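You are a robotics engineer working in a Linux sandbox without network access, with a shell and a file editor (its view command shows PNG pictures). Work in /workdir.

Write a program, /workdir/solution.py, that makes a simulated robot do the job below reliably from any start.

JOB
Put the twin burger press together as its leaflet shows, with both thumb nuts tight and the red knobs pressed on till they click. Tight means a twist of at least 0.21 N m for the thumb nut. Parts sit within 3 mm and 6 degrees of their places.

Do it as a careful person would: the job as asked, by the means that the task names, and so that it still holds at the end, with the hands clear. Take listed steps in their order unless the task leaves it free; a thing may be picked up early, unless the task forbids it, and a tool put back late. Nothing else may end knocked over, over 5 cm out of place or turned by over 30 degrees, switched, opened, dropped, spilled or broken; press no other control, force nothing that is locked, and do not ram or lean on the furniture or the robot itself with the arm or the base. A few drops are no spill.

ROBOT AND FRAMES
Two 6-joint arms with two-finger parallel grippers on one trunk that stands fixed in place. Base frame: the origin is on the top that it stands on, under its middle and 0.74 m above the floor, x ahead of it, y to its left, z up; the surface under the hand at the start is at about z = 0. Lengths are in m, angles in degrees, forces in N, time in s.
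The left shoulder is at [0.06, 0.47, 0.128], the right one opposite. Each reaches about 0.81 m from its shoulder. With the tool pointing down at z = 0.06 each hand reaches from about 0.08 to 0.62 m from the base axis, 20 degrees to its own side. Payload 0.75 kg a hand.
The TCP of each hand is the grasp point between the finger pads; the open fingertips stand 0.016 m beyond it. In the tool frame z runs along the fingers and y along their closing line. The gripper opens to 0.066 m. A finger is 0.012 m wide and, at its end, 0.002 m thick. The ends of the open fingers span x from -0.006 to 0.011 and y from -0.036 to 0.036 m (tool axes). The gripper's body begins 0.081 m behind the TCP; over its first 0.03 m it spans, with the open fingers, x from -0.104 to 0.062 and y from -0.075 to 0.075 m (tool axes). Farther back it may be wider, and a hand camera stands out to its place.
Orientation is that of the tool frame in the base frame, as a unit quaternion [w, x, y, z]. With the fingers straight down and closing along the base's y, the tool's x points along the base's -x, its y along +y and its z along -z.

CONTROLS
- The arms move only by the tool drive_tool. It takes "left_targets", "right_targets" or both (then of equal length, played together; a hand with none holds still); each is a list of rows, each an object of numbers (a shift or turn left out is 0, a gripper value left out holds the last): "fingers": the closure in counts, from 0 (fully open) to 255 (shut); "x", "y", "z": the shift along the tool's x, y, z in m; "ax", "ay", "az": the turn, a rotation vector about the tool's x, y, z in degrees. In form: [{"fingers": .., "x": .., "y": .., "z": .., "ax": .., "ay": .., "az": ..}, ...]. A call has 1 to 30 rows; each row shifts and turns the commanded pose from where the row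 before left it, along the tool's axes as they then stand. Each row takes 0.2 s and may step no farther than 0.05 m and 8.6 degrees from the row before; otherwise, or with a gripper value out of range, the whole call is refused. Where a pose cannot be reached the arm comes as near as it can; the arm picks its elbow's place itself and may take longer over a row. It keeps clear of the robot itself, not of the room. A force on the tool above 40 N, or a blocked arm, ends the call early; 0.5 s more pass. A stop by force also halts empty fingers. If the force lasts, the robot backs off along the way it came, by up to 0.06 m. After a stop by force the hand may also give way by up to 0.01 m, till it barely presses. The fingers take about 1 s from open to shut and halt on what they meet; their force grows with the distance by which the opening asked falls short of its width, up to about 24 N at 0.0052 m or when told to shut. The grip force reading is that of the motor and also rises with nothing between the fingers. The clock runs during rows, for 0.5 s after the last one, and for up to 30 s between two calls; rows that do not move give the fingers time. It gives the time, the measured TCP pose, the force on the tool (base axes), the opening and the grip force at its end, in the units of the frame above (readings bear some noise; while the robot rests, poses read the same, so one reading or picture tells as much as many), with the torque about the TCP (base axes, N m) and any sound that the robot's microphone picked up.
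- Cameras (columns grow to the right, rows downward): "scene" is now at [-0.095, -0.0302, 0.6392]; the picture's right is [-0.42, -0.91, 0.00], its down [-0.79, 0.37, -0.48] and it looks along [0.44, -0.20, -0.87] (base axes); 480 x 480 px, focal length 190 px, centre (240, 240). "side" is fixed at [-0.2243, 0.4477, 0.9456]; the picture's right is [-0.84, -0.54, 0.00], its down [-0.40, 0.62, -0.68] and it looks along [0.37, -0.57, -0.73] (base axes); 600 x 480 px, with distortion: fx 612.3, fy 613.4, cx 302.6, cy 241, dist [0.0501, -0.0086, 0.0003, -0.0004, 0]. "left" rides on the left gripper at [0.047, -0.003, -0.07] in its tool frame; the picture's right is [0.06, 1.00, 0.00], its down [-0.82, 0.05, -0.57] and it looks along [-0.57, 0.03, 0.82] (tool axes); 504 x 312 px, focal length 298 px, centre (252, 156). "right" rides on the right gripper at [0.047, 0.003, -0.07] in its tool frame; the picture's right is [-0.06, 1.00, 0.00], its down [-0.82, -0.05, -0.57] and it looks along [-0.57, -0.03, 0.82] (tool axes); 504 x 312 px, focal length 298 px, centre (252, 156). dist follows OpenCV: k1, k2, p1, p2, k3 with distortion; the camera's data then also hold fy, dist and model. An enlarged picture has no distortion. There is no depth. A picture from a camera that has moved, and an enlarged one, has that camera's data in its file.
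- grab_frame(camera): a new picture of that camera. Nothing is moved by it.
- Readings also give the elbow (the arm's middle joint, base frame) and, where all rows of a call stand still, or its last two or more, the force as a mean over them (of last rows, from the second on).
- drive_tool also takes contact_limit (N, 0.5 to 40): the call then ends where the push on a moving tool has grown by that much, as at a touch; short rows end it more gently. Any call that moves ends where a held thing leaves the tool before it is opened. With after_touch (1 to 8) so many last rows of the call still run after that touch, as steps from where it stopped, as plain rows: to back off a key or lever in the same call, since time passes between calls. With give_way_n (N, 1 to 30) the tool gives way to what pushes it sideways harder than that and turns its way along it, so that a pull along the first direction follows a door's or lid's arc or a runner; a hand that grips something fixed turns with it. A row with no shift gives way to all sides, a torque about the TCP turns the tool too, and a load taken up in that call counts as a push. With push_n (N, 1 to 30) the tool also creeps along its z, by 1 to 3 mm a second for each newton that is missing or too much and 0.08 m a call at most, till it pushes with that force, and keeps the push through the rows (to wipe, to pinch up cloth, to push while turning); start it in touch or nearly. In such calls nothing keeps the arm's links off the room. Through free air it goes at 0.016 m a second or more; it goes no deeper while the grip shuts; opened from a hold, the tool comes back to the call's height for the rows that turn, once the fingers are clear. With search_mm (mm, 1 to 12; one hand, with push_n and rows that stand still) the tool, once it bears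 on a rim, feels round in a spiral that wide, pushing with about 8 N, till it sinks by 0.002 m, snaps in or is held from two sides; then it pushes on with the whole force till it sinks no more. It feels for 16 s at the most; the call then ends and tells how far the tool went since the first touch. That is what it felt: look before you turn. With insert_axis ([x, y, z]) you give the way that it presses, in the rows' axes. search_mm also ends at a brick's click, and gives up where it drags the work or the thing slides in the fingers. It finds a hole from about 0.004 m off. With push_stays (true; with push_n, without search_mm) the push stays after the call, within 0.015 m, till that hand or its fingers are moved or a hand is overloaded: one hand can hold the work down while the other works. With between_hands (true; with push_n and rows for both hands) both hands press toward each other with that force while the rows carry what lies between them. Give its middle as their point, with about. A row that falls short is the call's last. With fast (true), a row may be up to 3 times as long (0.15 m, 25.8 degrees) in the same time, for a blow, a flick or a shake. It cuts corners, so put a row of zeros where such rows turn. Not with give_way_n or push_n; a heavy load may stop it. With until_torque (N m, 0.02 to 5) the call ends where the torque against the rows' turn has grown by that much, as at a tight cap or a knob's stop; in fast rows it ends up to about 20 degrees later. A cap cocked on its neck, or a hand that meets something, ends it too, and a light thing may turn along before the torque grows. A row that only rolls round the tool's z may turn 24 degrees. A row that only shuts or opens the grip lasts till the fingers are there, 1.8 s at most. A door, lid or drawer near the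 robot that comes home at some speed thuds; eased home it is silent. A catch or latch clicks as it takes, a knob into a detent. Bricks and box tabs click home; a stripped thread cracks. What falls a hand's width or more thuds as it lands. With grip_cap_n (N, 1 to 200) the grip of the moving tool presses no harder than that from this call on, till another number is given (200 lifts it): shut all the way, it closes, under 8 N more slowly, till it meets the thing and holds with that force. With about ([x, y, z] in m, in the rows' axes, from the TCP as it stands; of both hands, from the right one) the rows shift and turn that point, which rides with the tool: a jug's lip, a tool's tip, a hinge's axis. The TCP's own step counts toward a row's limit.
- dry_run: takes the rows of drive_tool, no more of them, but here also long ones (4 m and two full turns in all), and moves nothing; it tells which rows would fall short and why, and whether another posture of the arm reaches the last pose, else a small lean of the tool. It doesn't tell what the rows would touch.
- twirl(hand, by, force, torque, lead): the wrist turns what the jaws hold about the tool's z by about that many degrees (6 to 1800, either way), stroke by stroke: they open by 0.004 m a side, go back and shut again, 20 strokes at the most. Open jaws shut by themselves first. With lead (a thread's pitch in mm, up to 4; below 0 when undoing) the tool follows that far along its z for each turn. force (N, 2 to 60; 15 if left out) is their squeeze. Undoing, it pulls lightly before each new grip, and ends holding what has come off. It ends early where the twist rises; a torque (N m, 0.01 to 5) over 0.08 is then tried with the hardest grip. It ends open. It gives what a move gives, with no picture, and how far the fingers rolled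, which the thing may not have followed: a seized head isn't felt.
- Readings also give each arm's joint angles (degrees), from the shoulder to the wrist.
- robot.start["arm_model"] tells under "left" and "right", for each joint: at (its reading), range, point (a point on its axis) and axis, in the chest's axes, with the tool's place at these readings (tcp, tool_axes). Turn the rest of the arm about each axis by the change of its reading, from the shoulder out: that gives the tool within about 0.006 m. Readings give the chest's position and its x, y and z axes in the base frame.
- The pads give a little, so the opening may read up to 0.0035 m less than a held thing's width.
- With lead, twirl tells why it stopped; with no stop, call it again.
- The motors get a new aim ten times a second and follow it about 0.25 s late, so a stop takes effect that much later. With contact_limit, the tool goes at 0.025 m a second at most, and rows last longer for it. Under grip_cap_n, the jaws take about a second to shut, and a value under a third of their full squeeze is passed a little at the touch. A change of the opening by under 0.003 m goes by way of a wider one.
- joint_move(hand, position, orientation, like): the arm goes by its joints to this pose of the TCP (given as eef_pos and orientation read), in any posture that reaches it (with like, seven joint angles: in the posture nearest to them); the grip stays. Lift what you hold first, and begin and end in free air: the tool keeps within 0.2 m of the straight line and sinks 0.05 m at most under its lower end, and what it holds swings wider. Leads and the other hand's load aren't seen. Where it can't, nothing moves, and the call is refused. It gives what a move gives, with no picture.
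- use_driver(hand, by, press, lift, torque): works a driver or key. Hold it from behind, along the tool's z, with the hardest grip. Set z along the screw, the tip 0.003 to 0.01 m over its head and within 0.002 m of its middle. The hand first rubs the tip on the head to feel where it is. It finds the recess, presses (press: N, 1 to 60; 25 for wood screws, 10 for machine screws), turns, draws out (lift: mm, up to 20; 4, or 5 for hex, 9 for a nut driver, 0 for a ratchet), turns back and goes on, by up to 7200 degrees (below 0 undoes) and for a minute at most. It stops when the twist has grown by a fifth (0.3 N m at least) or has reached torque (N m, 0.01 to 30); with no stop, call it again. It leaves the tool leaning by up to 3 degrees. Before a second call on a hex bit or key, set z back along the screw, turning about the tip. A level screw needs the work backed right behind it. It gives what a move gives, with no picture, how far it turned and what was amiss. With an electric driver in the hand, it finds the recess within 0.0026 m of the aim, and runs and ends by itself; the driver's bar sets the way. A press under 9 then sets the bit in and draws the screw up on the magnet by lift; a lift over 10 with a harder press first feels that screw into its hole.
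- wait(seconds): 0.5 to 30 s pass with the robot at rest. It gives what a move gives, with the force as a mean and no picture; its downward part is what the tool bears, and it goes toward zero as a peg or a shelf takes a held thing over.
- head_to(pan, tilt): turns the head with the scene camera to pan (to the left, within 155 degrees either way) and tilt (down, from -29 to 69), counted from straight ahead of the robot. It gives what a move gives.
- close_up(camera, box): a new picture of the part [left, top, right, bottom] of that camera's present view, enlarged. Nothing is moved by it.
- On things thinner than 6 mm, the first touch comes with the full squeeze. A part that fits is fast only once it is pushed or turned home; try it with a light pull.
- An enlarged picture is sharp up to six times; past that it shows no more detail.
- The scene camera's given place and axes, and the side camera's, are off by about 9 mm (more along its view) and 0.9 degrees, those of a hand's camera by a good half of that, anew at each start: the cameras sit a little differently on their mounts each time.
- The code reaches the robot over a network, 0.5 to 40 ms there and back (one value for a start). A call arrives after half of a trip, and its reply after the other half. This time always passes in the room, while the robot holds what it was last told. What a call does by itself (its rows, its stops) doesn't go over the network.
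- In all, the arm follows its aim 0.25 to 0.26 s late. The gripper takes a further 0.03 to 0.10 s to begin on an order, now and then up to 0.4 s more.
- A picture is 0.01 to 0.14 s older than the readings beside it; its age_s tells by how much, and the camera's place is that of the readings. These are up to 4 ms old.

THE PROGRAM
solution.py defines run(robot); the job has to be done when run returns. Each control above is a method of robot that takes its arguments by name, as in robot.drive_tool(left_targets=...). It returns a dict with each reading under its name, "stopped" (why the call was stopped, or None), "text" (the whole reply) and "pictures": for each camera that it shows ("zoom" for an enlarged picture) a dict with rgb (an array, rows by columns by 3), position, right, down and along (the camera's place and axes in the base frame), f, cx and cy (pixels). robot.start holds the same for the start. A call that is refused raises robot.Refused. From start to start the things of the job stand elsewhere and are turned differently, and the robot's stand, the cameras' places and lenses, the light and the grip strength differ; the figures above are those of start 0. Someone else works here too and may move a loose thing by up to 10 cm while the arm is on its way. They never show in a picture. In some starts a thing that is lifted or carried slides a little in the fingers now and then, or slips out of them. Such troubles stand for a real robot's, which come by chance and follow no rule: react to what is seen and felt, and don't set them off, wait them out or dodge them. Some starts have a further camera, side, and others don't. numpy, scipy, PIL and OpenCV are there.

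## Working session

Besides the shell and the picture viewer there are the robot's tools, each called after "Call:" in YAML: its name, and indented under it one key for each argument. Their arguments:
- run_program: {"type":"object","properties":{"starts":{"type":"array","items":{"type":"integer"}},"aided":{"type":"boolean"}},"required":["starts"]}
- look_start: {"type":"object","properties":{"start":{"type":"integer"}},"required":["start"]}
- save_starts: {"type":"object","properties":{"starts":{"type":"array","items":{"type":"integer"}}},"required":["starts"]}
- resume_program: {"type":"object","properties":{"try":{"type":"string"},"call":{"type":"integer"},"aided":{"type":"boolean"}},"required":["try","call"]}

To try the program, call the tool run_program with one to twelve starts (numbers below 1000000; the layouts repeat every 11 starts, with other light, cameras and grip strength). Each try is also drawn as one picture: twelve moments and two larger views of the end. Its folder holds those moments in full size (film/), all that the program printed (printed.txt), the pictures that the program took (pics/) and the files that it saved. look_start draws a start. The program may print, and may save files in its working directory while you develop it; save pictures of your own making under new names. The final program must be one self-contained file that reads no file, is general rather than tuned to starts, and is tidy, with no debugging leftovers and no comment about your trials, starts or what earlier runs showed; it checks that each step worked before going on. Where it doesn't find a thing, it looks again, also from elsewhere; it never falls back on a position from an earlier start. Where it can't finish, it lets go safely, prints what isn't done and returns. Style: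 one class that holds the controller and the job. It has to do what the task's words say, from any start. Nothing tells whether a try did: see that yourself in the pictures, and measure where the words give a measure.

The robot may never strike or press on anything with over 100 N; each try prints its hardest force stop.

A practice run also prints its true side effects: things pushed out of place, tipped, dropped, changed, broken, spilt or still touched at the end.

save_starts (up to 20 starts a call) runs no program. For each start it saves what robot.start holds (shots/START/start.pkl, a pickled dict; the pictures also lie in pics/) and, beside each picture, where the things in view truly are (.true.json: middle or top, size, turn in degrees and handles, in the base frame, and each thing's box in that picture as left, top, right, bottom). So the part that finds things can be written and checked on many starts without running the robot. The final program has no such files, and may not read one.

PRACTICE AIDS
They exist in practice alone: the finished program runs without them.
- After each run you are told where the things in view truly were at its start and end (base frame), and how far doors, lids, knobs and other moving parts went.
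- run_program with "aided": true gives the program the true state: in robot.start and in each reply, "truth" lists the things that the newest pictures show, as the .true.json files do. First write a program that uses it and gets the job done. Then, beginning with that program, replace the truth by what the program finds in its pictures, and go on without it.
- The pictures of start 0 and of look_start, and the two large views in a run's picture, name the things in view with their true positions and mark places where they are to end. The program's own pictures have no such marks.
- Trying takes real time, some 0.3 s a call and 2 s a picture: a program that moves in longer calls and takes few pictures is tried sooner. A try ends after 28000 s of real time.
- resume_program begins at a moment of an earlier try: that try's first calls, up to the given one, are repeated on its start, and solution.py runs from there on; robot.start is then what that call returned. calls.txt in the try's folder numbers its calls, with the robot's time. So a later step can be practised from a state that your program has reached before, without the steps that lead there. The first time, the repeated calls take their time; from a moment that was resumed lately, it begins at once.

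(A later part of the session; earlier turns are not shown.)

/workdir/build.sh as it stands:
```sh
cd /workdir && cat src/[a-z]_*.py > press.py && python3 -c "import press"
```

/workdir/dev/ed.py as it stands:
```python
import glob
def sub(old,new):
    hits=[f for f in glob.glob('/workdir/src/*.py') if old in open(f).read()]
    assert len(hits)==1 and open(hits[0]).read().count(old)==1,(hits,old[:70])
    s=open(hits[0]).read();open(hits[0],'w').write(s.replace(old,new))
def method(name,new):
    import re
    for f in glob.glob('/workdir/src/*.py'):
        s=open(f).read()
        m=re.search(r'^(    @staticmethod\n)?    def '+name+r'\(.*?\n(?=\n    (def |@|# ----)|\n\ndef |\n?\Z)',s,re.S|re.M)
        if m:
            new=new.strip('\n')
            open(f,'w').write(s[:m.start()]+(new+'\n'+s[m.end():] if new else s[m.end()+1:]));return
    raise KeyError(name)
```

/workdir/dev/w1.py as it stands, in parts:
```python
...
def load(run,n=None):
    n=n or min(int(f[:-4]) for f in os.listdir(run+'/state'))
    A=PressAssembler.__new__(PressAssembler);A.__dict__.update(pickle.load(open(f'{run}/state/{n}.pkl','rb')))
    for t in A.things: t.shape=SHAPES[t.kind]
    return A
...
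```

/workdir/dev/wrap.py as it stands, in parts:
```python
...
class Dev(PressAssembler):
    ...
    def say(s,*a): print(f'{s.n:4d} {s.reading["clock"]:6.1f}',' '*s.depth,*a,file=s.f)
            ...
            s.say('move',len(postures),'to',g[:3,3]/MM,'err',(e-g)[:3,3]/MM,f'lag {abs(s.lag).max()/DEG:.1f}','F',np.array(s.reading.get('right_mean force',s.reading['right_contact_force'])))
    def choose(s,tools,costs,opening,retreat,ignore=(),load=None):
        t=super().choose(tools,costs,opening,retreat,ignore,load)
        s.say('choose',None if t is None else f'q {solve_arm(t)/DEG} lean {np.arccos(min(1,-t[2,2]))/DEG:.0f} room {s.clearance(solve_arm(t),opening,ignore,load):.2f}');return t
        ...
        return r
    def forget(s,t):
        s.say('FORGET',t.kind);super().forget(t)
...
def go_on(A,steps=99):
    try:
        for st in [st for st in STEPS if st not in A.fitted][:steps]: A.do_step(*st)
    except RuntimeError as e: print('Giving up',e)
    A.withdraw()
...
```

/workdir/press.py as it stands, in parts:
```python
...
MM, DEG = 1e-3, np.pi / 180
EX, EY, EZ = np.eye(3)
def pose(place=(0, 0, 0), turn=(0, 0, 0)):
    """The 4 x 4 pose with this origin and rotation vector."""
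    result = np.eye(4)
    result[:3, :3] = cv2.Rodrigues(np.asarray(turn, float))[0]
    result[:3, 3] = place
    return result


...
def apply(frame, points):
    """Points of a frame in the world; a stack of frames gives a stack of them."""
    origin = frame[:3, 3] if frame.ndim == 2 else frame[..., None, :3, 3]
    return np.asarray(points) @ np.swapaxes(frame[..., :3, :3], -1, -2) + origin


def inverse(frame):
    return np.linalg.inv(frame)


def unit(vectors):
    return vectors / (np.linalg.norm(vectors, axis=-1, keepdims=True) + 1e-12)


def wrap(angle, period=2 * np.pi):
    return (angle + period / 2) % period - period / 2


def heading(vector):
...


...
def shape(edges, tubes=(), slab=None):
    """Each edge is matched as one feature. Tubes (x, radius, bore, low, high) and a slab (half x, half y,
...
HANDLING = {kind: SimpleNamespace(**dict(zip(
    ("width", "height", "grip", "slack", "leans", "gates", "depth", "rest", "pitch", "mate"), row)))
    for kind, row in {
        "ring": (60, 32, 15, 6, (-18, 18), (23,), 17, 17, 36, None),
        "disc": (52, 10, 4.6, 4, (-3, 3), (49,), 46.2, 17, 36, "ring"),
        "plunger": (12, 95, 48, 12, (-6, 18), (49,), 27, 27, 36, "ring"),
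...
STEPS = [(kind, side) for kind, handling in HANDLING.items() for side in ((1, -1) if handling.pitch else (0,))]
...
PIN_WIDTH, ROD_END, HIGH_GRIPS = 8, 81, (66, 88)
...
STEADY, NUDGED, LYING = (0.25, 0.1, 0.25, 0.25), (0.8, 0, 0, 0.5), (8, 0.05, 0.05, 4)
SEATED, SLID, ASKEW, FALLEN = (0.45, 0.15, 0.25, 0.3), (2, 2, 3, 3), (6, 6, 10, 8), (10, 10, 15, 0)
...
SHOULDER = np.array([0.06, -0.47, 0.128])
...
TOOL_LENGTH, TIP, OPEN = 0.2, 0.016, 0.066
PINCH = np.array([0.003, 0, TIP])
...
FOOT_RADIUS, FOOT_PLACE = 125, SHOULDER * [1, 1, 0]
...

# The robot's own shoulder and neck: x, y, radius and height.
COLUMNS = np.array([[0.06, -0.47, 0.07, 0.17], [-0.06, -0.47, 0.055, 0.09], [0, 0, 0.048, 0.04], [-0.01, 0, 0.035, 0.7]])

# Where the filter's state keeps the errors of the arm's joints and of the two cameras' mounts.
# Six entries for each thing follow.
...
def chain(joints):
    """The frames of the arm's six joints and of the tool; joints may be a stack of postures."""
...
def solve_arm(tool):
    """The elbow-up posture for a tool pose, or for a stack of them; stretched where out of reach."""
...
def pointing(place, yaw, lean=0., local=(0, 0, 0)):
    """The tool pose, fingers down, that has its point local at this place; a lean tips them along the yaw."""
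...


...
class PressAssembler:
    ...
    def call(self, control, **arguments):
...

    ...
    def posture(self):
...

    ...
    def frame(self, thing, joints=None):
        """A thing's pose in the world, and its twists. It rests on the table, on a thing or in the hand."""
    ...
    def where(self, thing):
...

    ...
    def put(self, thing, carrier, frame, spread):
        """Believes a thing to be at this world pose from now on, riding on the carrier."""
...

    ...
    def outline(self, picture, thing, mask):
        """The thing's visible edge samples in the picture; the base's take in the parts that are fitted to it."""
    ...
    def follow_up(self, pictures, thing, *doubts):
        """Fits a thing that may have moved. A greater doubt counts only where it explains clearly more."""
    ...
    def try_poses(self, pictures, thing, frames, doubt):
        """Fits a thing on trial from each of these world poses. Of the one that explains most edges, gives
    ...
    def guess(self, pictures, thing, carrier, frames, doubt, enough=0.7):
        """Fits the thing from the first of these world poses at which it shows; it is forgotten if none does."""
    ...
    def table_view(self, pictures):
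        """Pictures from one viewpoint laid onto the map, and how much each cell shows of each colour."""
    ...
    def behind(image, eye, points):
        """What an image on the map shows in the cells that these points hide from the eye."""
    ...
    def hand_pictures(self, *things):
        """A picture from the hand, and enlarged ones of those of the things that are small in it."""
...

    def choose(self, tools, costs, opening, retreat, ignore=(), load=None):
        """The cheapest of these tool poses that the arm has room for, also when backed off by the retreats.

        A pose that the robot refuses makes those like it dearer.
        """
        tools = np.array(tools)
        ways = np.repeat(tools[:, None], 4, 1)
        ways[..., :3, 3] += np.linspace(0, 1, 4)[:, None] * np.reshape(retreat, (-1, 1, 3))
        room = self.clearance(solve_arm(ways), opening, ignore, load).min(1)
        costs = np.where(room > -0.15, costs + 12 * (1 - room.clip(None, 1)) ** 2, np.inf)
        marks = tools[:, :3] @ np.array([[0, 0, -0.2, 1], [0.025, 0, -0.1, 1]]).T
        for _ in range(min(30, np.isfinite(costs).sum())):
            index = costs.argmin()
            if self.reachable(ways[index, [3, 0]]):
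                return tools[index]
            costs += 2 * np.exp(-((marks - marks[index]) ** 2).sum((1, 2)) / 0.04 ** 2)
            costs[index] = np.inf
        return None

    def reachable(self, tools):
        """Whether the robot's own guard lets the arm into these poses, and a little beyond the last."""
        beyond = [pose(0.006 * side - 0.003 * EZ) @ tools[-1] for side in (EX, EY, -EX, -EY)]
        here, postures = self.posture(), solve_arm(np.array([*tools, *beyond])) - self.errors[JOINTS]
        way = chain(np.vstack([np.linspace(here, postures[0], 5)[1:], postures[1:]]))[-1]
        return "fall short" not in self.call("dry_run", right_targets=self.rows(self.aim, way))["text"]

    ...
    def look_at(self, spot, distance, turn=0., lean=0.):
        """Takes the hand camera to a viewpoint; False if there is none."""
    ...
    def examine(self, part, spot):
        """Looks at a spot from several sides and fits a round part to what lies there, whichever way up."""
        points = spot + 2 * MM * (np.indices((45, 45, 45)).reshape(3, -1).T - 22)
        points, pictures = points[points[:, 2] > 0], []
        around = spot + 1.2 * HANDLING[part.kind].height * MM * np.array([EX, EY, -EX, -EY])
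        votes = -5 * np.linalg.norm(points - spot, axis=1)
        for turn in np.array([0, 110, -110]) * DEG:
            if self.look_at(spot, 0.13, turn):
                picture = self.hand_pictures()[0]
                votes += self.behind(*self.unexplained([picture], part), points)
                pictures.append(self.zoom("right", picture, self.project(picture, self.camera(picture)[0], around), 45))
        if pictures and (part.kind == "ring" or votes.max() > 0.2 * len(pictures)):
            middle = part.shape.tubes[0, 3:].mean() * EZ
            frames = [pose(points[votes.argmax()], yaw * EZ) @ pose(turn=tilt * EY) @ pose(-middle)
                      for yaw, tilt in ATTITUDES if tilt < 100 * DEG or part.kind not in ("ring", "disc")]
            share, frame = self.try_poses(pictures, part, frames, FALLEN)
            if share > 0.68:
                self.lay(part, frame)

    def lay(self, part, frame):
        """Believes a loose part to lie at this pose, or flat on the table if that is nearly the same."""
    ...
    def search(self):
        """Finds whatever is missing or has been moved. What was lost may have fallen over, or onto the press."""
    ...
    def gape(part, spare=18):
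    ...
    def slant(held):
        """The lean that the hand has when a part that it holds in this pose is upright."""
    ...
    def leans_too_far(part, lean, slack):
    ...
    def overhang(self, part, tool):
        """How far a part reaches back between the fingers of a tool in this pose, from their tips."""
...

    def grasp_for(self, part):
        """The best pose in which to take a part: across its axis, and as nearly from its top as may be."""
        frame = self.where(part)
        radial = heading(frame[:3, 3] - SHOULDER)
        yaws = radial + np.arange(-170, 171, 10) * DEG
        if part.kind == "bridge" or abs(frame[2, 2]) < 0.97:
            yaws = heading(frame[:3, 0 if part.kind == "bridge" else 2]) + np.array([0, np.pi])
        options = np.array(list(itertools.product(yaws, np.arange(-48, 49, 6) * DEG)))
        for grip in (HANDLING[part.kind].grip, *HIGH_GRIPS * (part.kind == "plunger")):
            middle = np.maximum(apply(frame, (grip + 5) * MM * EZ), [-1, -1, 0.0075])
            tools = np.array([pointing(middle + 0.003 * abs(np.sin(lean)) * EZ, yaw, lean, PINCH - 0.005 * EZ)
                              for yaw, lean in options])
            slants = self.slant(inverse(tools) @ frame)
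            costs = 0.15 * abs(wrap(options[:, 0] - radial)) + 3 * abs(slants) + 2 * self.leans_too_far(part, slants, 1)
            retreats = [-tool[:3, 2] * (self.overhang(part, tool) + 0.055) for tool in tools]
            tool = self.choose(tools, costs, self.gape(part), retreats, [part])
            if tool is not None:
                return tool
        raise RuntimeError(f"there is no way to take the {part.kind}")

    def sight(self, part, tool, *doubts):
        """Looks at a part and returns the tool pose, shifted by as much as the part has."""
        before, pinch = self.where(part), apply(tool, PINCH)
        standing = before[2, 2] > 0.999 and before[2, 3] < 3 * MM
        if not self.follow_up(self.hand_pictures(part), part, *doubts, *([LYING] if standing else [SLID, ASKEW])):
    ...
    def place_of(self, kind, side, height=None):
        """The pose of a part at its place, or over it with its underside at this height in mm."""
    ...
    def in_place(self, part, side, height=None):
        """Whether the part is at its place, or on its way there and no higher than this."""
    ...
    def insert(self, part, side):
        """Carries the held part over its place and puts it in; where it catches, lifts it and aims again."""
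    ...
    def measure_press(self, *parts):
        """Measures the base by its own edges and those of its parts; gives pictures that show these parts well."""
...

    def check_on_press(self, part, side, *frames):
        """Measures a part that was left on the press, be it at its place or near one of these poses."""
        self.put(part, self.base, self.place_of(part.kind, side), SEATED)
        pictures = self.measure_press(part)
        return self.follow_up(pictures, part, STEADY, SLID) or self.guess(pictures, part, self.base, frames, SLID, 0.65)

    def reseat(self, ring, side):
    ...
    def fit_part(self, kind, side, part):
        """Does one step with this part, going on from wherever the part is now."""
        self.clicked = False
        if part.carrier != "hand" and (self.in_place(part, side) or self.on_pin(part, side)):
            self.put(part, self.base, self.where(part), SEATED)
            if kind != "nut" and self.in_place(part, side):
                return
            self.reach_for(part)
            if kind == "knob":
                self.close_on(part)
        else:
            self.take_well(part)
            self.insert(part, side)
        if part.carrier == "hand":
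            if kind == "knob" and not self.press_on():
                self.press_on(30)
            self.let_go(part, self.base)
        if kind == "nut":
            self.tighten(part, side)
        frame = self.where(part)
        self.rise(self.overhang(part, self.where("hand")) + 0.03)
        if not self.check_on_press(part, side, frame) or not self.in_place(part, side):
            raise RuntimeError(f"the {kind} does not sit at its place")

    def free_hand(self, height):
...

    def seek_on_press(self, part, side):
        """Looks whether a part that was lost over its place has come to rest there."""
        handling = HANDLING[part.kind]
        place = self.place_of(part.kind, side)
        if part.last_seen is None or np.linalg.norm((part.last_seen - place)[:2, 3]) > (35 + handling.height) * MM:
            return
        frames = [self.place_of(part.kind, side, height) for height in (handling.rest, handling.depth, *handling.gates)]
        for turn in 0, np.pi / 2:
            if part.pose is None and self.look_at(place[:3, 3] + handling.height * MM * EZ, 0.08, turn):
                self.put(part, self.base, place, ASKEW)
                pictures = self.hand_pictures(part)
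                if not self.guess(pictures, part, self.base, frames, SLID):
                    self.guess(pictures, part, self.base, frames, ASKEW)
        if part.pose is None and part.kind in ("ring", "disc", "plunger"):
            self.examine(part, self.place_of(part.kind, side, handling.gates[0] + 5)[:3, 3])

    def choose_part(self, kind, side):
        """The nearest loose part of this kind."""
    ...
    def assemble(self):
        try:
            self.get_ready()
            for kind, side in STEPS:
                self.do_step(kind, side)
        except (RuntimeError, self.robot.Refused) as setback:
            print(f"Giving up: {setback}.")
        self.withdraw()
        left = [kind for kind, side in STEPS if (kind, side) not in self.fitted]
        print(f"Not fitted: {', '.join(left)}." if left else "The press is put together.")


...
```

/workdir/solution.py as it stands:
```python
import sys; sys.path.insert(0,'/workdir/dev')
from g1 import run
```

```bash
cd /workdir && sed -n 190,216p runs/038_start7/log.txt | cut -c1-190; echo; sed -n 54,70p runs/038_start8/log.txt | cut -c1-190
```

```text
 177  232.8    move 5 to [239.8 -69.6  49.8] err [ 0.6 -2.2 -5. ] lag 1.9 F [-0.2  0.  -2.6]
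 179  232.8    fit#44 disc ok 1.00 at [239.3 -74.3  25.2] d [ 0.2 -0.2  0.1] tilt [0.5 0.8] in hand [ 2.2 -0.2 19.7] 1 
 179  232.8   >> insert disc 1
 180  232.8    choose q [ 44.6   5.6 115.5  -0.   58.4 155.6] lean 1 room 0.40
 183  243.9    DROP disc from [ 292.9 -209.9  132.8] open 0.0 truth [225 -78   5] t180 [358  71   5] t0
 183  243.9    move 38 to [ 307.3 -226.   134.7] err [-14.3  13.7  17.7] lag 0.0 F [2.1 2.5 0.2]
 183  243.9    !! insert the arm stopped: INJECTED drop
 183  243.9   >> recover disc 1 disc
 184  245.3    FORGET disc
 185  246.4    grip 12 -> 11.9
 185  246.4    >> back_off 0.03
 186  248.0     move 3 to [ 293.  -212.5  162.6] err [0.9 0.7 2.9] lag 0.3 F [ 0.2  0.4 -1.8]
 187  249.7    grip 66 -> 65.7
 187  249.7    >> seek_on_press disc 1
 188  249.7     choose q [ 44.8   2.9 110.2   0.   66.9  -0. ] lean 0 room 2.14
 189  256.3     move 27 to [ 308.7 -223.   107. ] err [-0.6 -2.   1.4] lag 0.8 F [-0.2  0.1  1.2]
 191  256.3     fit#45 disc ok 0.99 at [ 308.  -224.4   15.8] d [ 0.  -0.6 -1.2] tilt [ 0.2 -0.4] on base [35.3  0.  15.8] 
 191  256.3    >> search
 192  260.5     move 15 to [ 340. -440.  270.] err [ 0.9 -2.  -1.9] lag 1.5 F [ 0.3  0.1 -1.6]
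 193  260.5   >> mend_rings
 194  260.5    choose q [ 42.6  -7.5 109.7  -0.   77.8  48.8] lean 0 room 6.06
 195  265.4    move 12 to [ 290.3 -258.   170. ] err [-2.1  2.6  4. ] lag 0.8 F [ 0.2 -0.3  1.4]
 198  265.4    fit#46 base ok 0.90 at [ 304.4 -259.     0. ] d [0.2 0.4 0. ] tilt [ 0.  -0.1] yaw 83.6
 198  265.4    fit#47 ring ok 0.96 at [ 308.3 -223.7   17.1] d [-0. -0.  0.] tilt [ 0.  -0.1] on base [35.5  0.  17. ] 
 198  265.4    fit#48 ring ok 0.99 at [ 299.9 -294.7   17.1] d [-0.  0.  0.] tilt [-0.2  0.1] on base [-35.9   0.5  17.1] 
 198  265.4   miss [ 1.3 -1.7  0.5]
 198  265.4   miss [ 1.3 -1.7  0.5]

  63   78.7    DROP ring from [268.1 -89.1 138.7] open 0.0 truth [315 -97  33] t0 [ 437 -334   16] t0
  63   78.7    move 23 to [236.  -98.3 144.6] err [31.2 11.4 23.8] lag 0.0 F [2.7 4.4 1.1]
  63   78.7    !! insert the arm stopped: INJECTED drop
  63   78.7   >> recover ring 1 ring
  64   80.0    FORGET ring
  65   81.1    grip 12 -> 12.0
  65   81.1    >> back_off 0.052000000000000005
  66   82.7     move 3 to [267.  -86.9 178.4] err [-1.3 -2.6  3. ] lag 1.1 F [ 0.4 -0.1 -2.1]
  67   84.2    grip 66 -> 65.7
  67   84.2    >> seek_on_press ring 1
  68   84.2     choose q [64.3 12.3 93.1 -0.  74.6  0. ] lean 0 room 2.54
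  69   87.5     move 11 to [238.2 -99.4 129. ] err [0.7 1.3 2.4] lag 1.0 F [2.3 4.1 0.5]
  71   87.5     fit#19 ring ok 0.71 at [ 236.5 -101.3   15.8] d [-1.3 -0.9 -1.2] tilt [ 1.2 -0.4] on base [34.7 -0.9 15.8] 
  71   87.5    >> search
  72   92.7     move 20 to [ 340. -440.  270.] err [ 0.4 -5.1 -3. ] lag 2.4 F [2.8 0.1 1.4]
  73   92.7   miss [ 1.6 -1.2  1.2]
  73   92.7   miss [ 1.6 -1.2  1.2]
```

```bash
cd /workdir && python3 -c "
import pickle,numpy as np
o=pickle.load(open('runs/039_start6/out.pkl','rb'))
for g in (48,66,88):
  print('grip',g)
  yaws=sorted({r[1] for r in o if r[0]==g});leans=sorted({r[2] for r in o if r[0]==g})
  print('     '+''.join(f'{l:>9d}' for l in leans))
  for y in yaws:
    row={r[2]:r for r in o if r[0]==g and r[1]==y}
    print(f'{y:5d}'+''.join((f'{row[l][3]:5.1f}/'+('ok ' if row[l][4] is None else f'{float(row[l][4][2])*1000:<3.0f}')) if l in row else ' '*9 for l in leans))
print({r[4][1] for r in o if r[4]})
"
```

```text
grip 48
           -48      -42      -36      -30      -24      -18      -12       -6        0        6       12       18       24       30       36       42       48
 -160                                                                                                             -0.1/15                                     
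 -150                                                                                                    -0.1/30   0.4/24   0.4/21   0.3/17   0.0/15          
 -140                                                                                                     0.2/40   0.6/33   1.0/28   1.1/25   1.1/21   0.6/19 
 -130                                                                                            0.0/41   0.5/39   0.7/37   1.1/30   1.5/34   1.6/30   1.5/26 
 -120                                                                                                     0.1/42   0.5/41   1.0/39   1.4/36   1.8/33   2.3/29 
 -110                                                                                                              0.0/42   0.4/43   0.8/43   1.2/42   1.6/39 
 -100                                                                                                                      -0.1/47   0.3/47   0.6/51   0.9/49 
  -90                                                                                                                                        -0.0/58   0.3/60 
  -40                                                                                  -0.1/47                                                                
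  -30                                                                                  -0.0/46                                                                
  -20                                                                          0.1/45                                                                         
  -10                                                                          0.0/45                                                                         
    0                                                                 0.2/14  -0.0/34                                                                         
   10                                                       -0.1/5    0.3/9    0.0/31                                                                         
   20                                              -0.1/12   0.2/16   0.5/28   0.2/42                                                                         
   30  0.1/11   0.2/12   0.2/14   0.3/18   0.4/20   0.5/23   0.6/31   0.7/41   0.4/43  -0.0/43                                                                
   40  1.2/16   1.2/18   1.2/21   1.1/25   1.1/28   1.1/34   1.1/39   0.9/41   0.4/41  -0.1/43                                                                
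   50  1.9/25   1.8/25   1.7/28   1.6/32   1.5/38   1.4/40   0.9/41   0.4/41  -0.1/43                                                                         
   60  2.0/34   2.4/38   2.1/40   1.7/40   1.3/41   0.8/42   0.4/42  -0.0/41                                                                                  
   70  2.0/46   1.8/46   1.5/47   1.1/46   0.7/45   0.3/44  -0.0/44                                                                                           
   80  1.5/52   1.1/52   0.8/51   0.5/49   0.2/47                                                                                                             
   90  0.7/60   0.4/57   0.2/52  -0.1/51                                                                                                                      
  100 -0.0/63                                                                                                                                                 
  130                                                                                            0.0/39                                                       
grip 66
           -48      -42      -36      -30      -24      -18      -12       -6        0        6       12       18       24       30       36       42       48
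 -160                                                                                  -0.0/22   0.3/19   0.3/18   0.0/14                                     
 -150                                                                                  -0.0/23   0.3/22   0.5/21   0.6/20   0.5/18   0.4/17   0.2/14  -0.1/13 
 -140                                                                                  -0.1/23   0.3/23   0.5/23   0.7/21   1.0/21   1.1/19   1.1/19   0.9/18 
 -130                                                                                            0.0/24   0.5/22   0.7/22   1.1/22   1.5/22   1.6/23   1.7/22 
 -120                                                                                                     0.1/25   0.5/24   1.0/24   1.4/25   1.8/24   2.3/24 
 -110                                                                                                              0.0/27   0.4/27   0.8/28   1.2/29   1.6/29 
 -100                                                                                                                      -0.1/29   0.3/31   0.6/32   0.9/35 
  -90                                                                                                                                        -0.0/33   0.3/36 
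  -40                                                                                  -0.1/28                                                                
  -30                                                                                  -0.0/28                                                                
  -20                                                                          0.1/27                                                                         
  -10                                                                -0.1/22   0.0/27                                                                         
    0                                                                 0.3/8   -0.0/16                                                                         
   10                                                       -0.0/4    0.4/4    0.0/13                                                                         
   20                                               0.0/13   0.3/15   0.5/22   0.2/24                                                                         
   30  0.1/12   0.2/13   0.3/14   0.4/17   0.5/19   0.6/22   0.7/23   0.7/24   0.4/25  -0.0/25                                                                
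   40  1.2/16   1.2/18   1.2/18   1.1/19   1.1/21   1.1/21   1.1/22   0.9/22   0.4/24  -0.1/24                                                                
   50  1.9/21   1.8/21   1.7/21   1.6/22   1.5/22   1.4/22   0.9/24   0.4/24  -0.1/24                                                                         
   60  2.6/26   2.4/26   2.1/26   1.7/24   1.3/24   0.8/25   0.4/24  -0.0/24                                                                                  
   70  2.2/32   1.8/32   1.5/31   1.1/29   0.7/28   0.3/26  -0.0/26                                                                                           
   80  1.5/36   1.1/33   0.8/31   0.5/30   0.2/28                                                                                                             
   90  0.7/36   0.4/34   0.2/32  -0.1/30                                                                                                                      
  100 -0.0/38                                                                                                                                                 
  130                                                                                            0.0/22                                                       
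  140                                                                                  -0.1/23   0.3/21                                                       
  150                                                                                  -0.0/23   0.3/20                                                       
  160                                                                                  -0.0/23   0.3/18                                                       
grip 88
           -48      -42      -36      -30      -24      -18      -12       -6        0        6       12       18       24       30       36       42       48
 -170                                                                 0.2/7    0.1/7                                                                          
 -160                                                                 0.2/3    0.6/4    0.8/5    0.6/6    0.4/6    0.1/4                                      
 -150                                                                 0.2/5    0.6/7    0.8/8    0.8/7    0.7/3    0.6/7    0.5/6    0.4/5    0.4/4    0.2/4  
 -140                                                                 0.2/7    0.6/7    0.8/7    0.8/6    1.0/6    1.1/6    1.1/6    1.1/7    1.1/8    1.2/8  
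 -130                                                       -0.1/6    0.2/9    0.6/7    0.8/7    0.8/6    0.8/6    1.0/6    1.4/4    1.5/7    1.6/4    1.7/7  
 -120                                                        0.0/7    0.3/7    0.6/8    0.6/7    0.8/8    0.8/4    0.8/4    1.0/4    1.4/4    1.8/4    2.3/4  
 -110                                                       -0.0/8    0.4/7    0.6/8    0.6/8    0.5/4    0.8/4    0.8/5    0.7/5    0.8/5    1.2/5    1.6/5  
 -100                                                                 0.2/4    0.6/4    0.6/4    0.5/4    0.3/5    0.6/5    0.7/5    0.5/5    0.6/5    0.9/5  
  -90                                                                          0.3/5    0.6/5    0.5/6    0.3/6    0.1/8    0.2/8    0.5/9    0.3/6    0.3/6  
  -80                                                                         -0.0/5    0.5/5    0.5/6    0.3/7    0.1/9   -0.1/9             0.0/9    0.1/9  
  -70                                                                                   0.3/5    0.4/6    0.3/8    0.1/9   -0.1/9                             
  -60                                                                                   0.2/6    0.2/6   -0.0/9                                               
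  -50                                                                                   0.1/6    0.2/8                                                        
  -40                                                                                   0.2/6    0.2/8                                                        
  -30                                                                                   0.1/6                                                                 
  -20                                                                          0.1/5                                                                          
  -10                                                                -0.1/8    0.0/5                                                                          
    0                                                       -0.1/5    0.4/5   -0.0/4                                                                          
   10                                                        0.0/4    0.4/3    0.0/8                                                                          
   20                                     -0.1/4    0.1/6    0.3/7    0.5/7    0.2/4                                                                          
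   30  0.2/3    0.3/4    0.3/4    0.4/6    0.5/9    0.6/4    0.7/7    0.7/9    0.4/4    0.1/5                                                                 
   40  1.2/9    1.2/9    1.2/9    1.1/8    1.1/4    1.1/5    1.1/6    0.9/7    0.6/7    0.4/9    0.2/6                                                        
   50  1.9/6    1.8/6    1.7/7    1.6/7    1.5/6    1.4/6    0.9/7    0.7/7    0.6/8    0.6/7    0.1/8                                                        
   60  2.6/7    2.4/7    2.1/4    1.7/4    1.3/4    0.8/4    0.6/8    0.7/8    0.6/8    0.5/7    0.2/8   -0.0/6                                               
   70  2.2/4    1.8/4    1.5/4    1.1/4    0.7/4    0.5/4    0.6/4    0.7/8    0.6/8    0.5/7    0.4/8    0.0/7                                               
   80  1.5/5    1.1/5    0.8/5    0.5/5    0.4/5    0.5/5    0.5/4    0.5/8    0.6/8    0.6/8    0.5/8   -0.0/7                                               
   90  0.7/5    0.4/5    0.2/5    0.2/5    0.4/5    0.2/5    0.3/4    0.5/4    0.6/4    0.6/8    0.5/8   -0.0/7                                               
  100 -0.0/7            -0.0/6    0.0/6             0.0/5    0.3/5    0.5/4    0.6/4    0.6/8    0.5/7                                                        
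  110                                               0.0/6    0.3/5    0.4/5    0.6/4    0.6/4    0.5/5                                                        
  120                                                        0.0/6    0.3/5    0.6/4    0.6/8    0.5/6                                                        
  130                                                       -0.1/6    0.2/5    0.6/4    0.8/8    0.5/5                                                        
  140                                                                 0.2/5    0.6/4    0.8/7    0.5/5                                                        
  150                                                                 0.2/5    0.6/4    0.8/7    0.7/4                                                        
  160                                                                 0.2/5    0.6/4    0.9/8    0.7/8   -0.1/6                                               
  170                                                                 0.2/4    0.1/6                                                                          
{"the arm would meet the robot's body"}
```

```bash
cd /workdir && cat > dev/g1.py <<'EOF'
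import sys; sys.path[:0]=['/workdir','/workdir/dev']
import wrap as W, numpy as np, pickle, re
from press import *
def job(A):
    part=A.choose_part('plunger',-1);frame=A.where(part);d=frame[:3,3]-SHOULDER;print(frame[:3,3]/MM,np.hypot(*d[:2])/MM,heading(d)/DEG)
    def probe(r,h,yaw=0,lean=0,fingers=None):
        p=FOOT_PLACE+r*MM*np.array([np.cos(h*DEG),np.sin(h*DEG),0])
        tools=[pointing(p+z*EZ,(h+yaw)*DEG,lean*DEG) for z in (.2,.03)]
        post=solve_arm(np.array(tools));way=chain(np.vstack([np.linspace(A.posture(),post[0],5)[1:],post[1:]]))[-1]
        rows=A.rows(A.aim,way)
        if fingers is not None: rows[0]['fingers']=fingers
        t=A.call('dry_run',right_targets=rows)['text']
        m=re.search(r'row (\d+): (.*?); short by ([\d.]+) m',t)
        return f'{m.group(1)}:{30+float(m.group(3))*1000:<4.0f}' if m else 'ok    '
    rs=range(105,146,4);print('      ',*[f'{r:<6d}' for r in rs])
    for h in (-60,-45,-38,-20,0,20,45): print(f'h{h:4d} ',*[probe(r,h) for r in rs])
    for yaw,lean,f in (0,0,140),(90,0,None),(90,0,140),(40,0,None),(40,0,140),(0,-12,None),(0,-24,None),(170,0,None): print(yaw,lean,f,*[probe(r,-40,yaw,lean,f) for r in rs])
def run(robot): W.run(robot,job,('038_start6',292))
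EOF
echo
```

```text
(no output)
```

Call:
resume_program:
  try: "038_start6"
  call: 293

```text
start 6: the program ran to its end; ended at 359 s after 165 calls; force stops 0; side effects: none; picture: runs/040_start6/film.png
truly, at the start (base frame, m): press base middle [0.303, -0.265, 0.051], turned -93.0 degrees; press bridge middle [0.212, -0.268, 0.005], turned -89.0 degrees; mould ring middle [0.319, -0.104, 0.016], turned 90.0 degrees; mould disc middle [0.289, -0.005, 0.005], turned 26.0 degrees; press plunger middle [0.311, -0.502, 0.047], turned 116.0 degrees; mould ring middle [0.101, -0.288, 0.016], turned 144.0 degrees; mould disc middle [0.15, 0.115, 0.005], turned -43.0 degrees; press plunger middle [0.158, -0.548, 0.047], turned -123.0 degrees; thumb nut middle [0.401, -0.219, 0.008], turned -122.0 degrees; push knob middle [0.399, -0.364, 0.013], turned 172.0 degrees; thumb nut middle [0.361, -0.42, 0.008], turned -23.0 degrees; push knob middle [0.499, -0.457, 0.013], turned 34.0 degrees; mustard jar middle [0.34, 0.515, 0.053], turned -93.0 degrees; pump stand middle [0.333, 0.36, 0.02], turned -90.0 degrees; pump barrel middle [0.419, 0.215, 0.067], turned 90.0 degrees; pump barrel middle [0.371, 0.215, 0.067], turned 90.0 degrees
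truly, at the end (base frame, m): press base middle [0.303, -0.265, 0.051], turned -93.0 degrees; press bridge middle [0.212, -0.268, 0.005], turned -89.0 degrees; mould ring middle [0.305, -0.229, 0.033], turned -12.0 degrees; press plunger middle [0.305, -0.228, 0.074], turned 53.0 degrees; mould ring middle [0.302, -0.3, 0.033], turned 124.0 degrees; mould disc middle [0.302, -0.3, 0.022], turned -56.0 degrees; press plunger middle [0.158, -0.548, 0.047], turned -123.0 degrees; thumb nut middle [0.401, -0.219, 0.008], turned -122.0 degrees; push knob middle [0.399, -0.364, 0.013], turned 172.0 degrees; thumb nut middle [0.361, -0.42, 0.008], turned -23.0 degrees; push knob middle [0.499, -0.457, 0.013], turned 34.0 degrees; mustard jar middle [0.34, 0.515, 0.053], turned -93.0 degrees; pump stand middle [0.333, 0.36, 0.02], turned -90.0 degrees; pump barrel middle [0.419, 0.215, 0.067], turned 90.0 degrees; pump barrel middle [0.371, 0.215, 0.067], turned 90.0 degrees; drip pan middle [0.216, 0.36, 0.008], turned -92.0 degrees
[ 164.4 -546.7   -0. ] 129.53881446127224 -36.295975259979876
       105    109    113    117    121    125    129    133    137    141    145   
h -60  5:109  5:109  5:109  5:109  5:107  5:95   5:74   5:53   5:47   5:42   ok    
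h -45  5:109  5:109  5:109  5:108  5:108  5:107  5:86   5:63   5:49   5:44   ok    
h -38  5:108  5:108  5:108  5:108  5:108  5:107  5:87   5:63   5:48   5:42   ok    
h -20  5:107  5:107  5:107  5:107  5:107  5:105  5:84   5:63   5:50   5:44   ok    
h   0  5:105  5:105  5:105  5:102  5:86   5:70   5:53   5:45   5:40   ok     ok    
h  20  5:101  5:101  5:101  5:99   5:98   5:81   5:62   5:43   5:38   ok     ok    
h  45  5:99   5:99   5:98   5:98   5:98   5:96   5:74   5:46   5:40   5:34   ok    
0 0 140 5:108  5:108  5:108  5:108  5:108  5:107  5:87   5:64   5:48   5:43   ok    
90 0 None 5:107  5:107  5:107  5:107  5:107  5:107  5:107  5:104  5:92   5:85   5:75  
90 0 140 5:107  5:107  5:107  5:107  5:107  5:107  5:107  5:104  5:92   5:85   5:75  
40 0 None 5:107  5:107  5:107  5:107  5:106  5:107  5:107  5:106  5:97   5:87   5:78  
40 0 140 5:107  5:107  5:107  5:107  5:106  5:107  5:107  5:106  5:97   5:87   5:78  
0 -12 None 5:108  5:108  5:108  5:108  5:107  5:105  5:104  ok     ok     ok     ok    
0 -24 None 5:108  5:108  5:108  5:108  5:107  5:104  5:103  5:84   ok     ok     ok    
170 0 None 5:107  5:107  5:107  5:107  5:98   5:89   5:78   5:70   5:57   5:46   ok
```

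```bash
cd /workdir && grep -n "fit#.*disc" runs/038_start7/log.txt | cut -c1-150 | tail -8; grep -n "fit#.*ring ok" runs/038_start7/log.txt | cut -c1-150 | head -12; python3 -c "
import cv2,numpy as np,re
l=[x for x in open('runs/038_start7/log.txt') if 'disc ok' in x and 'on base' in x]
n=[int(re.search(r'fit#(\d+)',x).group(1)) for x in l]
ims=[cv2.imread(f'runs/038_start7/ov/{k:03d}.jpg') for k in n[:2]]+[cv2.imread('runs/038_start8/ov/019.jpg')]
w=max(i.shape[1] for i in ims)
cv2.imwrite('tmp/a.png',np.vstack([np.pad(i,((0,0),(0,w-i.shape[1]),(0,0))) for i in ims]))"
```

```text
239: 223  294.6    fit#52 disc ok 1.00 at [301.4 -49.3  26.9] d [ 0.   0.  -0.1] tilt [-0.2 -0.6] in hand [ 5.3 -0.  21.7] 11 
257: 238  314.6    fit#53 disc ok 1.00 at [303.2 -51.2   0. ] d [0.6 0.2 0. ] tilt [0. 0.] 
259: 242  317.9    fit#54 disc ok 0.97 at [303.5 -50.6   0. ] d [0.3 0.6 0. ] tilt [0. 0.] 
267: 251  329.2    fit#55 disc ok 0.97 at [303.4 -51.1  29.2] d [ 0.1 -0.2 -0.2] tilt [ 0.1 -0. ] in hand [ 2.3 -0.2 21.1] 0 
271: 256  334.3    fit#56 disc ok 0.95 at [ 299.4 -294.7  118.4] d [-0.   0.  -0.1] tilt [-0.5 -1.5] in hand [ 2.4 -0.2 21.2] 0 
275: 260  337.6    fit#59 disc ok 0.99 at [ 300.1 -292.9   60.3] d [-0.  0. -0.] tilt [-0.4 -0.2] in hand [ 2.3 -0.2 21.2] 1 
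283: 267  344.5    fit#62 disc ok 0.94 at [ 299.8 -294.7   45.4] d [0.  0.1 0. ] tilt [ 0.6 -0.2] in hand [ 2.3 -0.1 21.2] 1 
292: 272  349.5   fit#66 disc ok 0.96 at [ 300.3 -294.7   17. ] d [-0.   0.1  0. ] tilt [ 0.  -0.1] on base [-35.9   0.   17. ] 
9:   9    3.5   fit#7 ring ok 0.90 at [  90.3 -193.9    0. ] d [2.1 0.1 0. ] tilt [-0.  0.] 
10:   9    3.5   fit#8 ring ok 0.80 at [ 434.6 -185.3    0. ] d [-4.4  0.2  0. ] tilt [-0. -0.] 
38:  45   49.8    fit#16 ring ok 0.95 at [ 416.4 -200.2   -0. ] d [ 0.6 -2.2 -0. ] tilt [-0. -0.] 
40:  49   52.7    fit#17 ring ok 0.97 at [ 416.4 -199.9   -0. ] d [0.  0.3 0. ] tilt [ 0. -0.] 
50:  59   66.4    fit#18 ring ok 0.92 at [ 417.4 -198.9   26.8] d [0.  0.1 0.1] tilt [ 0.3 -0.1] in hand [ 2.   0.  29.1] 1 
54:  62   73.1    fit#19 ring ok 0.90 at [ 305.5 -222.7  117.8] d [-0.   0.1  0.1] tilt [ 0.2 -0.7] in hand [ 2.   0.  29.1] 1 
69:  73   91.1     fit#21 ring ok 0.98 at [ 309.5 -223.9   17. ] d [ 0.9 -0.5 -0. ] tilt [-0.1 -0.2] on base [35.6 -1.  17. ] 
79:  80  103.1    fit#22 ring ok 0.88 at [  72.4 -192.1   -0. ] d [ 1.  5. -0.] tilt [-0.  0.] 
81:  84  106.3    fit#23 ring ok 0.99 at [  72.5 -192.4   -0. ] d [ 0.  -0.3 -0. ] tilt [-0.  0.] 
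90:  93  119.6    fit#24 ring ok 0.98 at [  69.5 -194.1   28.9] d [ 0.2 -0.2  0.1] tilt [-0.4 -0.2] in hand [ 4.4 -0.2 30.6] 0 
94:  96  124.0    fit#25 ring ok 0.95 at [ 301.7 -293.8  115.8] d [ 0. -0. -0.] tilt [ 0.2 -0.7] in hand [ 4.4 -0.2 30.6] 0 
97:  98  127.6    fit#27 ring ok 0.86 at [ 302.3 -295.3   33.2] d [-0.  0. -0.] tilt [-0.2  0.1] in hand [ 4.4 -0.2 30.7] 0 
```

View /workdir/tmp/a.png

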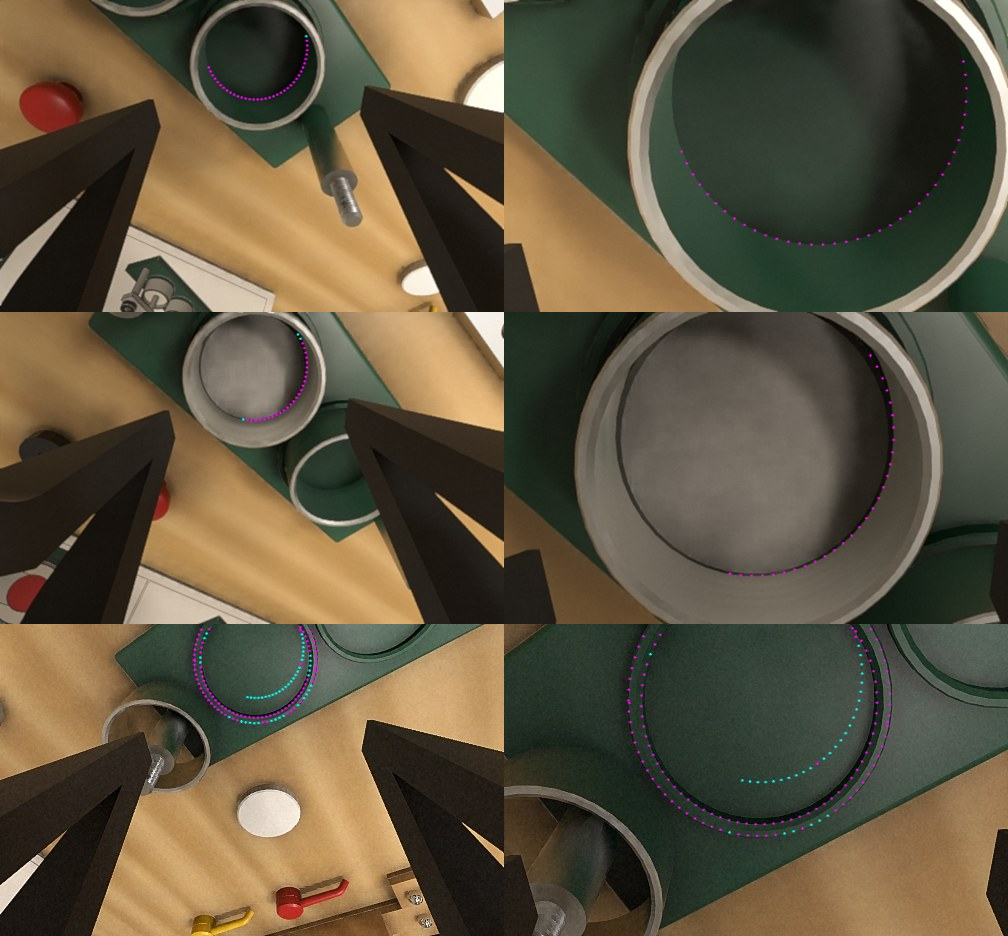

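```bash
cd /workdir && cat > tmp/e1.py <<'EOF'
import sys; sys.path.insert(0,'dev')
from ed import *
sub('''# The robot's own shoulder and neck: x, y, radius and height.
COLUMNS = np.array([[0.06, -0.47, 0.07, 0.17], [-0.06, -0.47, 0.055, 0.09], [0, 0, 0.048, 0.04], [-0.01, 0, 0.035, 0.7]])
''','''# The robot's own shoulder and neck: x, y, radius and height.
COLUMNS = np.array([[0.06, -0.47, 0.108, 0.09], [0.06, -0.47, 0.07, 0.17], [-0.06, -0.47, 0.055, 0.09],
                    [0, 0, 0.048, 0.04], [-0.01, 0, 0.035, 0.7]])
''')
sub('''    def choose(self, tools, costs, opening, retreat, ignore=(), load=None):''','''    def choose(self, tools, costs, opening, retreat, ignore=(), load=None, leeway=6 * MM):''')
sub('''            if self.reachable(ways[index, [3, 0]]):''','''            if self.reachable(ways[index, [3, 0]], leeway):''')
sub('''    def reachable(self, tools):
        """Whether the robot's own guard lets the arm into these poses, and a little beyond the last."""
        beyond = [pose(0.006 * side - 0.003 * EZ) @ tools[-1] for side in (EX, EY, -EX, -EY)]''','''    def reachable(self, tools, leeway):
        """Whether the robot's own guard lets the arm into these poses, and by the leeway beyond the last."""
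        beyond = [pose(leeway * (side - EZ / 2)) @ tools[-1] for side in (EX, EY, -EX, -EY)]''')
method('grasp_for','''    def grasp_for(self, part):
        """The best pose in which to take a part: across its axis, and as nearly from its top as may be.

        Where room is short, the pads' edges serve instead of their middles.
        """
        frame = self.where(part)
        radial = heading(frame[:3, 3] - SHOULDER)
        yaws = radial + np.arange(-170, 171, 10) * DEG
        if part.kind == "bridge" or abs(frame[2, 2]) < 0.97:
            yaws = heading(frame[:3, 0 if part.kind == "bridge" else 2]) + np.array([0, np.pi])
        options = np.array(list(itertools.product(yaws, np.arange(-48, 49, 6) * DEG)))
        grips = HANDLING[part.kind].grip, *HIGH_GRIPS * (part.kind == "plunger")
        for (edge, leeway), grip in itertools.product(np.array([[0, 6], [3.5, 5], [4, 1]]) * MM, grips):
            middle = np.maximum(apply(frame, (grip + 5) * MM * EZ), [-1, -1, 0.0075])
            tools = np.array([pointing(middle + 0.003 * abs(np.sin(lean)) * EZ, yaw, lean, PINCH + [edge, 0, -0.005])
                              for yaw, lean in options])
            slants = self.slant(inverse(tools) @ frame)
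            costs = 0.15 * abs(wrap(options[:, 0] - radial)) + 3 * abs(slants) + 2 * self.leans_too_far(part, slants, 1)
            retreats = [-tool[:3, 2] * (self.overhang(part, tool) + 0.055) for tool in tools]
            tool = self.choose(tools, costs, self.gape(part), retreats, [part], leeway=leeway)
            if tool is not None:
                return tool
        raise RuntimeError(f"there is no way to take the {part.kind}")
''')
sub('''    def check_on_press(self, part, side, *frames):
        """Measures a part that was left on the press, be it at its place or near one of these poses."""
        self.put(part, self.base, self.place_of(part.kind, side), SEATED)
        pictures = self.measure_press(part)
        return self.follow_up(pictures, part, STEADY, SLID) or self.guess(pictures, part, self.base, frames, SLID, 0.65)
''','''    def check_on_press(self, part, side, frame):
        """Measures a part that was left on the press, be it at its place or near this pose."""
        self.put(part, self.base, self.place_of(part.kind, side), SEATED)
        pictures = self.measure_press(part)
        if not self.follow_up(pictures, part, STEADY, SLID):
            self.guess(pictures, part, self.base, [frame], SLID, 0.65)
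        self.rule_out_empty_ring(pictures, part)

    def rule_out_empty_ring(self, pictures, part):
        """Forgets a disc in whose place the base's green shows: the foot of an empty ring has the same outline."""
        if part.kind == "disc" and part.pose is not None:
            view, points = self.table_view(pictures), apply(self.where(part), part.shape.hull * [0.5, 0.5, 1])
            if self.behind(view.green - 0.5 * view.covered, view.eye, points).sum() > 0:
                self.forget(part)
''')
sub('''        if not self.check_on_press(part, side, frame) or not self.in_place(part, side):
''','''        self.check_on_press(part, side, frame)
        if not self.in_place(part, side):
''')
method('seek_on_press','''    def seek_on_press(self, part, side):
        """Looks from two sides whether a part that was lost over its place has come to rest there."""
        handling = HANDLING[part.kind]
        place = self.place_of(part.kind, side)
        if part.last_seen is None or np.linalg.norm((part.last_seen - place)[:2, 3]) > (35 + handling.height) * MM:
            return
        frames = [self.place_of(part.kind, side, height) for height in (handling.rest, handling.depth, *handling.gates)]
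        self.put(part, self.base, place, ASKEW)
        views = [self.hand_pictures(part) for turn in (0, np.pi / 2)
                 if self.look_at(place[:3, 3] + handling.height * MM * EZ, 0.09, turn)]
        if any(self.guess(sum(views, []), part, self.base, frames, doubt) for doubt in (SLID, ASKEW)):
            self.rule_out_empty_ring(views[0], part)
        if part.pose is None and part.kind in ("ring", "disc", "plunger"):
            self.examine(part, self.place_of(part.kind, side, handling.gates[0] + 5)[:3, 3])
''')
sub('''        left = [kind for kind, side in STEPS if (kind, side) not in self.fitted]
''','''        left = [step[0] for step in STEPS if step not in self.fitted or not self.in_place(self.fitted[step], step[1])]
''')
sub('''            share, frame = self.try_poses(pictures, part, frames, FALLEN)
            if share > 0.68:
                self.lay(part, frame)
''','''            share, frame = self.try_poses(pictures, part, frames, FALLEN)
            if share > 0.68:
                self.lay(part, frame)
                self.rule_out_empty_ring([picture], part)
''')
EOF
python3 tmp/e1.py && sh build.sh && python3 - <<'EOF'
import re
p='/workdir/dev/wrap.py';s=open(p).read()
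s=s.replace("def choose(s,tools,costs,opening,retreat,ignore=(),load=None):\n        t=super().choose(tools,costs,opening,retreat,ignore,load)","def choose(s,tools,costs,opening,retreat,ignore=(),load=None,**k):\n        t=super().choose(tools,costs,opening,retreat,ignore,load,**k)")
s=s.replace("    def forget(s,t):","""    def rule_out_empty_ring(s,pictures,part):
        if part.kind=='disc' and part.pose is not None:
            v,pts=s.table_view(pictures),apply(s.where(part),part.shape.hull*[.5,.5,1])
            s.say(f'GREEN {s.behind(v.green,v.eye,pts).mean():.2f} of {s.behind(1.*v.covered,v.eye,pts).mean():.2f}')
        super().rule_out_empty_ring(pictures,part)
    def forget(s,t):""")
open(p,'w').write(s)
EOF
cat > dev/g2.py <<'EOF'
import sys; sys.path[:0]=['/workdir','/workdir/dev']
import wrap as W, numpy as np
from press import *
def job(A):
    part=A.choose_part('plunger',-1);p0=part.pose.copy();u=unit((p0[:3,3]-SHOULDER)*[1,1,0])
    A.grip(OPEN)
    for d in (3,-3,-6,-9):
        part.pose=pose(d*MM*u)@p0
        try: t=A.grasp_for(part);print(d,(inverse(t)@part.pose)[:3,3]/MM,A.n)
        except RuntimeError as e: print(d,e,A.n)
    part.pose=p0
    W.go_on(A,1)
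def run(robot): W.run(robot,job,('038_start6',292))
EOF
printf "import sys; sys.path.insert(0,'/workdir/dev')\nfrom g2 import run\n" > solution.py
```

```text
(no output)
```

Call:
resume_program:
  try: "038_start6"
  call: 293

```text
start 6: the program ran to its end; ended at 627 s after 641 calls; force stops 0; side effects: none; picture: runs/041_start6/film.png
truly, at the start (base frame, m): press base middle [0.303, -0.265, 0.051], turned -93.0 degrees; press bridge middle [0.212, -0.268, 0.005], turned -89.0 degrees; mould ring middle [0.319, -0.104, 0.016], turned 90.0 degrees; mould disc middle [0.289, -0.005, 0.005], turned 26.0 degrees; press plunger middle [0.311, -0.502, 0.047], turned 116.0 degrees; mould ring middle [0.101, -0.288, 0.016], turned 144.0 degrees; mould disc middle [0.15, 0.115, 0.005], turned -43.0 degrees; press plunger middle [0.158, -0.548, 0.047], turned -123.0 degrees; thumb nut middle [0.401, -0.219, 0.008], turned -122.0 degrees; push knob middle [0.399, -0.364, 0.013], turned 172.0 degrees; thumb nut middle [0.361, -0.42, 0.008], turned -23.0 degrees; push knob middle [0.499, -0.457, 0.013], turned 34.0 degrees; mustard jar middle [0.34, 0.515, 0.053], turned -93.0 degrees; pump stand middle [0.333, 0.36, 0.02], turned -90.0 degrees; pump barrel middle [0.419, 0.215, 0.067], turned 90.0 degrees; pump barrel middle [0.371, 0.215, 0.067], turned 90.0 degrees
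truly, at the end (base frame, m): press base middle [0.303, -0.265, 0.051], turned -93.0 degrees; press bridge middle [0.212, -0.268, 0.005], turned -89.0 degrees; mould ring middle [0.305, -0.229, 0.033], turned -12.0 degrees; press plunger middle [0.305, -0.228, 0.074], turned 53.0 degrees; mould ring middle [0.301, -0.301, 0.033], turned 125.0 degrees; mould disc middle [0.302, -0.3, 0.022], turned -56.0 degrees; press plunger middle [0.302, -0.301, 0.074], turned -16.0 degrees; thumb nut middle [0.401, -0.219, 0.008], turned -122.0 degrees; push knob middle [0.399, -0.364, 0.013], turned 172.0 degrees; thumb nut middle [0.361, -0.42, 0.008], turned -23.0 degrees; push knob middle [0.499, -0.457, 0.013], turned 34.0 degrees; mustard jar middle [0.34, 0.515, 0.053], turned -93.0 degrees; pump stand middle [0.333, 0.36, 0.02], turned -90.0 degrees; pump barrel middle [0.419, 0.215, 0.067], turned 90.0 degrees; pump barrel middle [0.371, 0.215, 0.067], turned 90.0 degrees; drip pan middle [0.216, 0.36, 0.008], turned -92.0 degrees
3 [-2.6  0.  64. ] 309
-3 [ 0.9  0.  64. ] 401
-6 [ 1.4  0.  64. ] 577
-9 [ 1.4  0.  64. ] 724
Setback with a plunger: the fingers met something at the plunger.
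Setback with a plunger: the fingers met something at the plunger.
Setback with a plunger: the fingers met something at the plunger.
Setback with a plunger: the fingers met something at the plunger.
```

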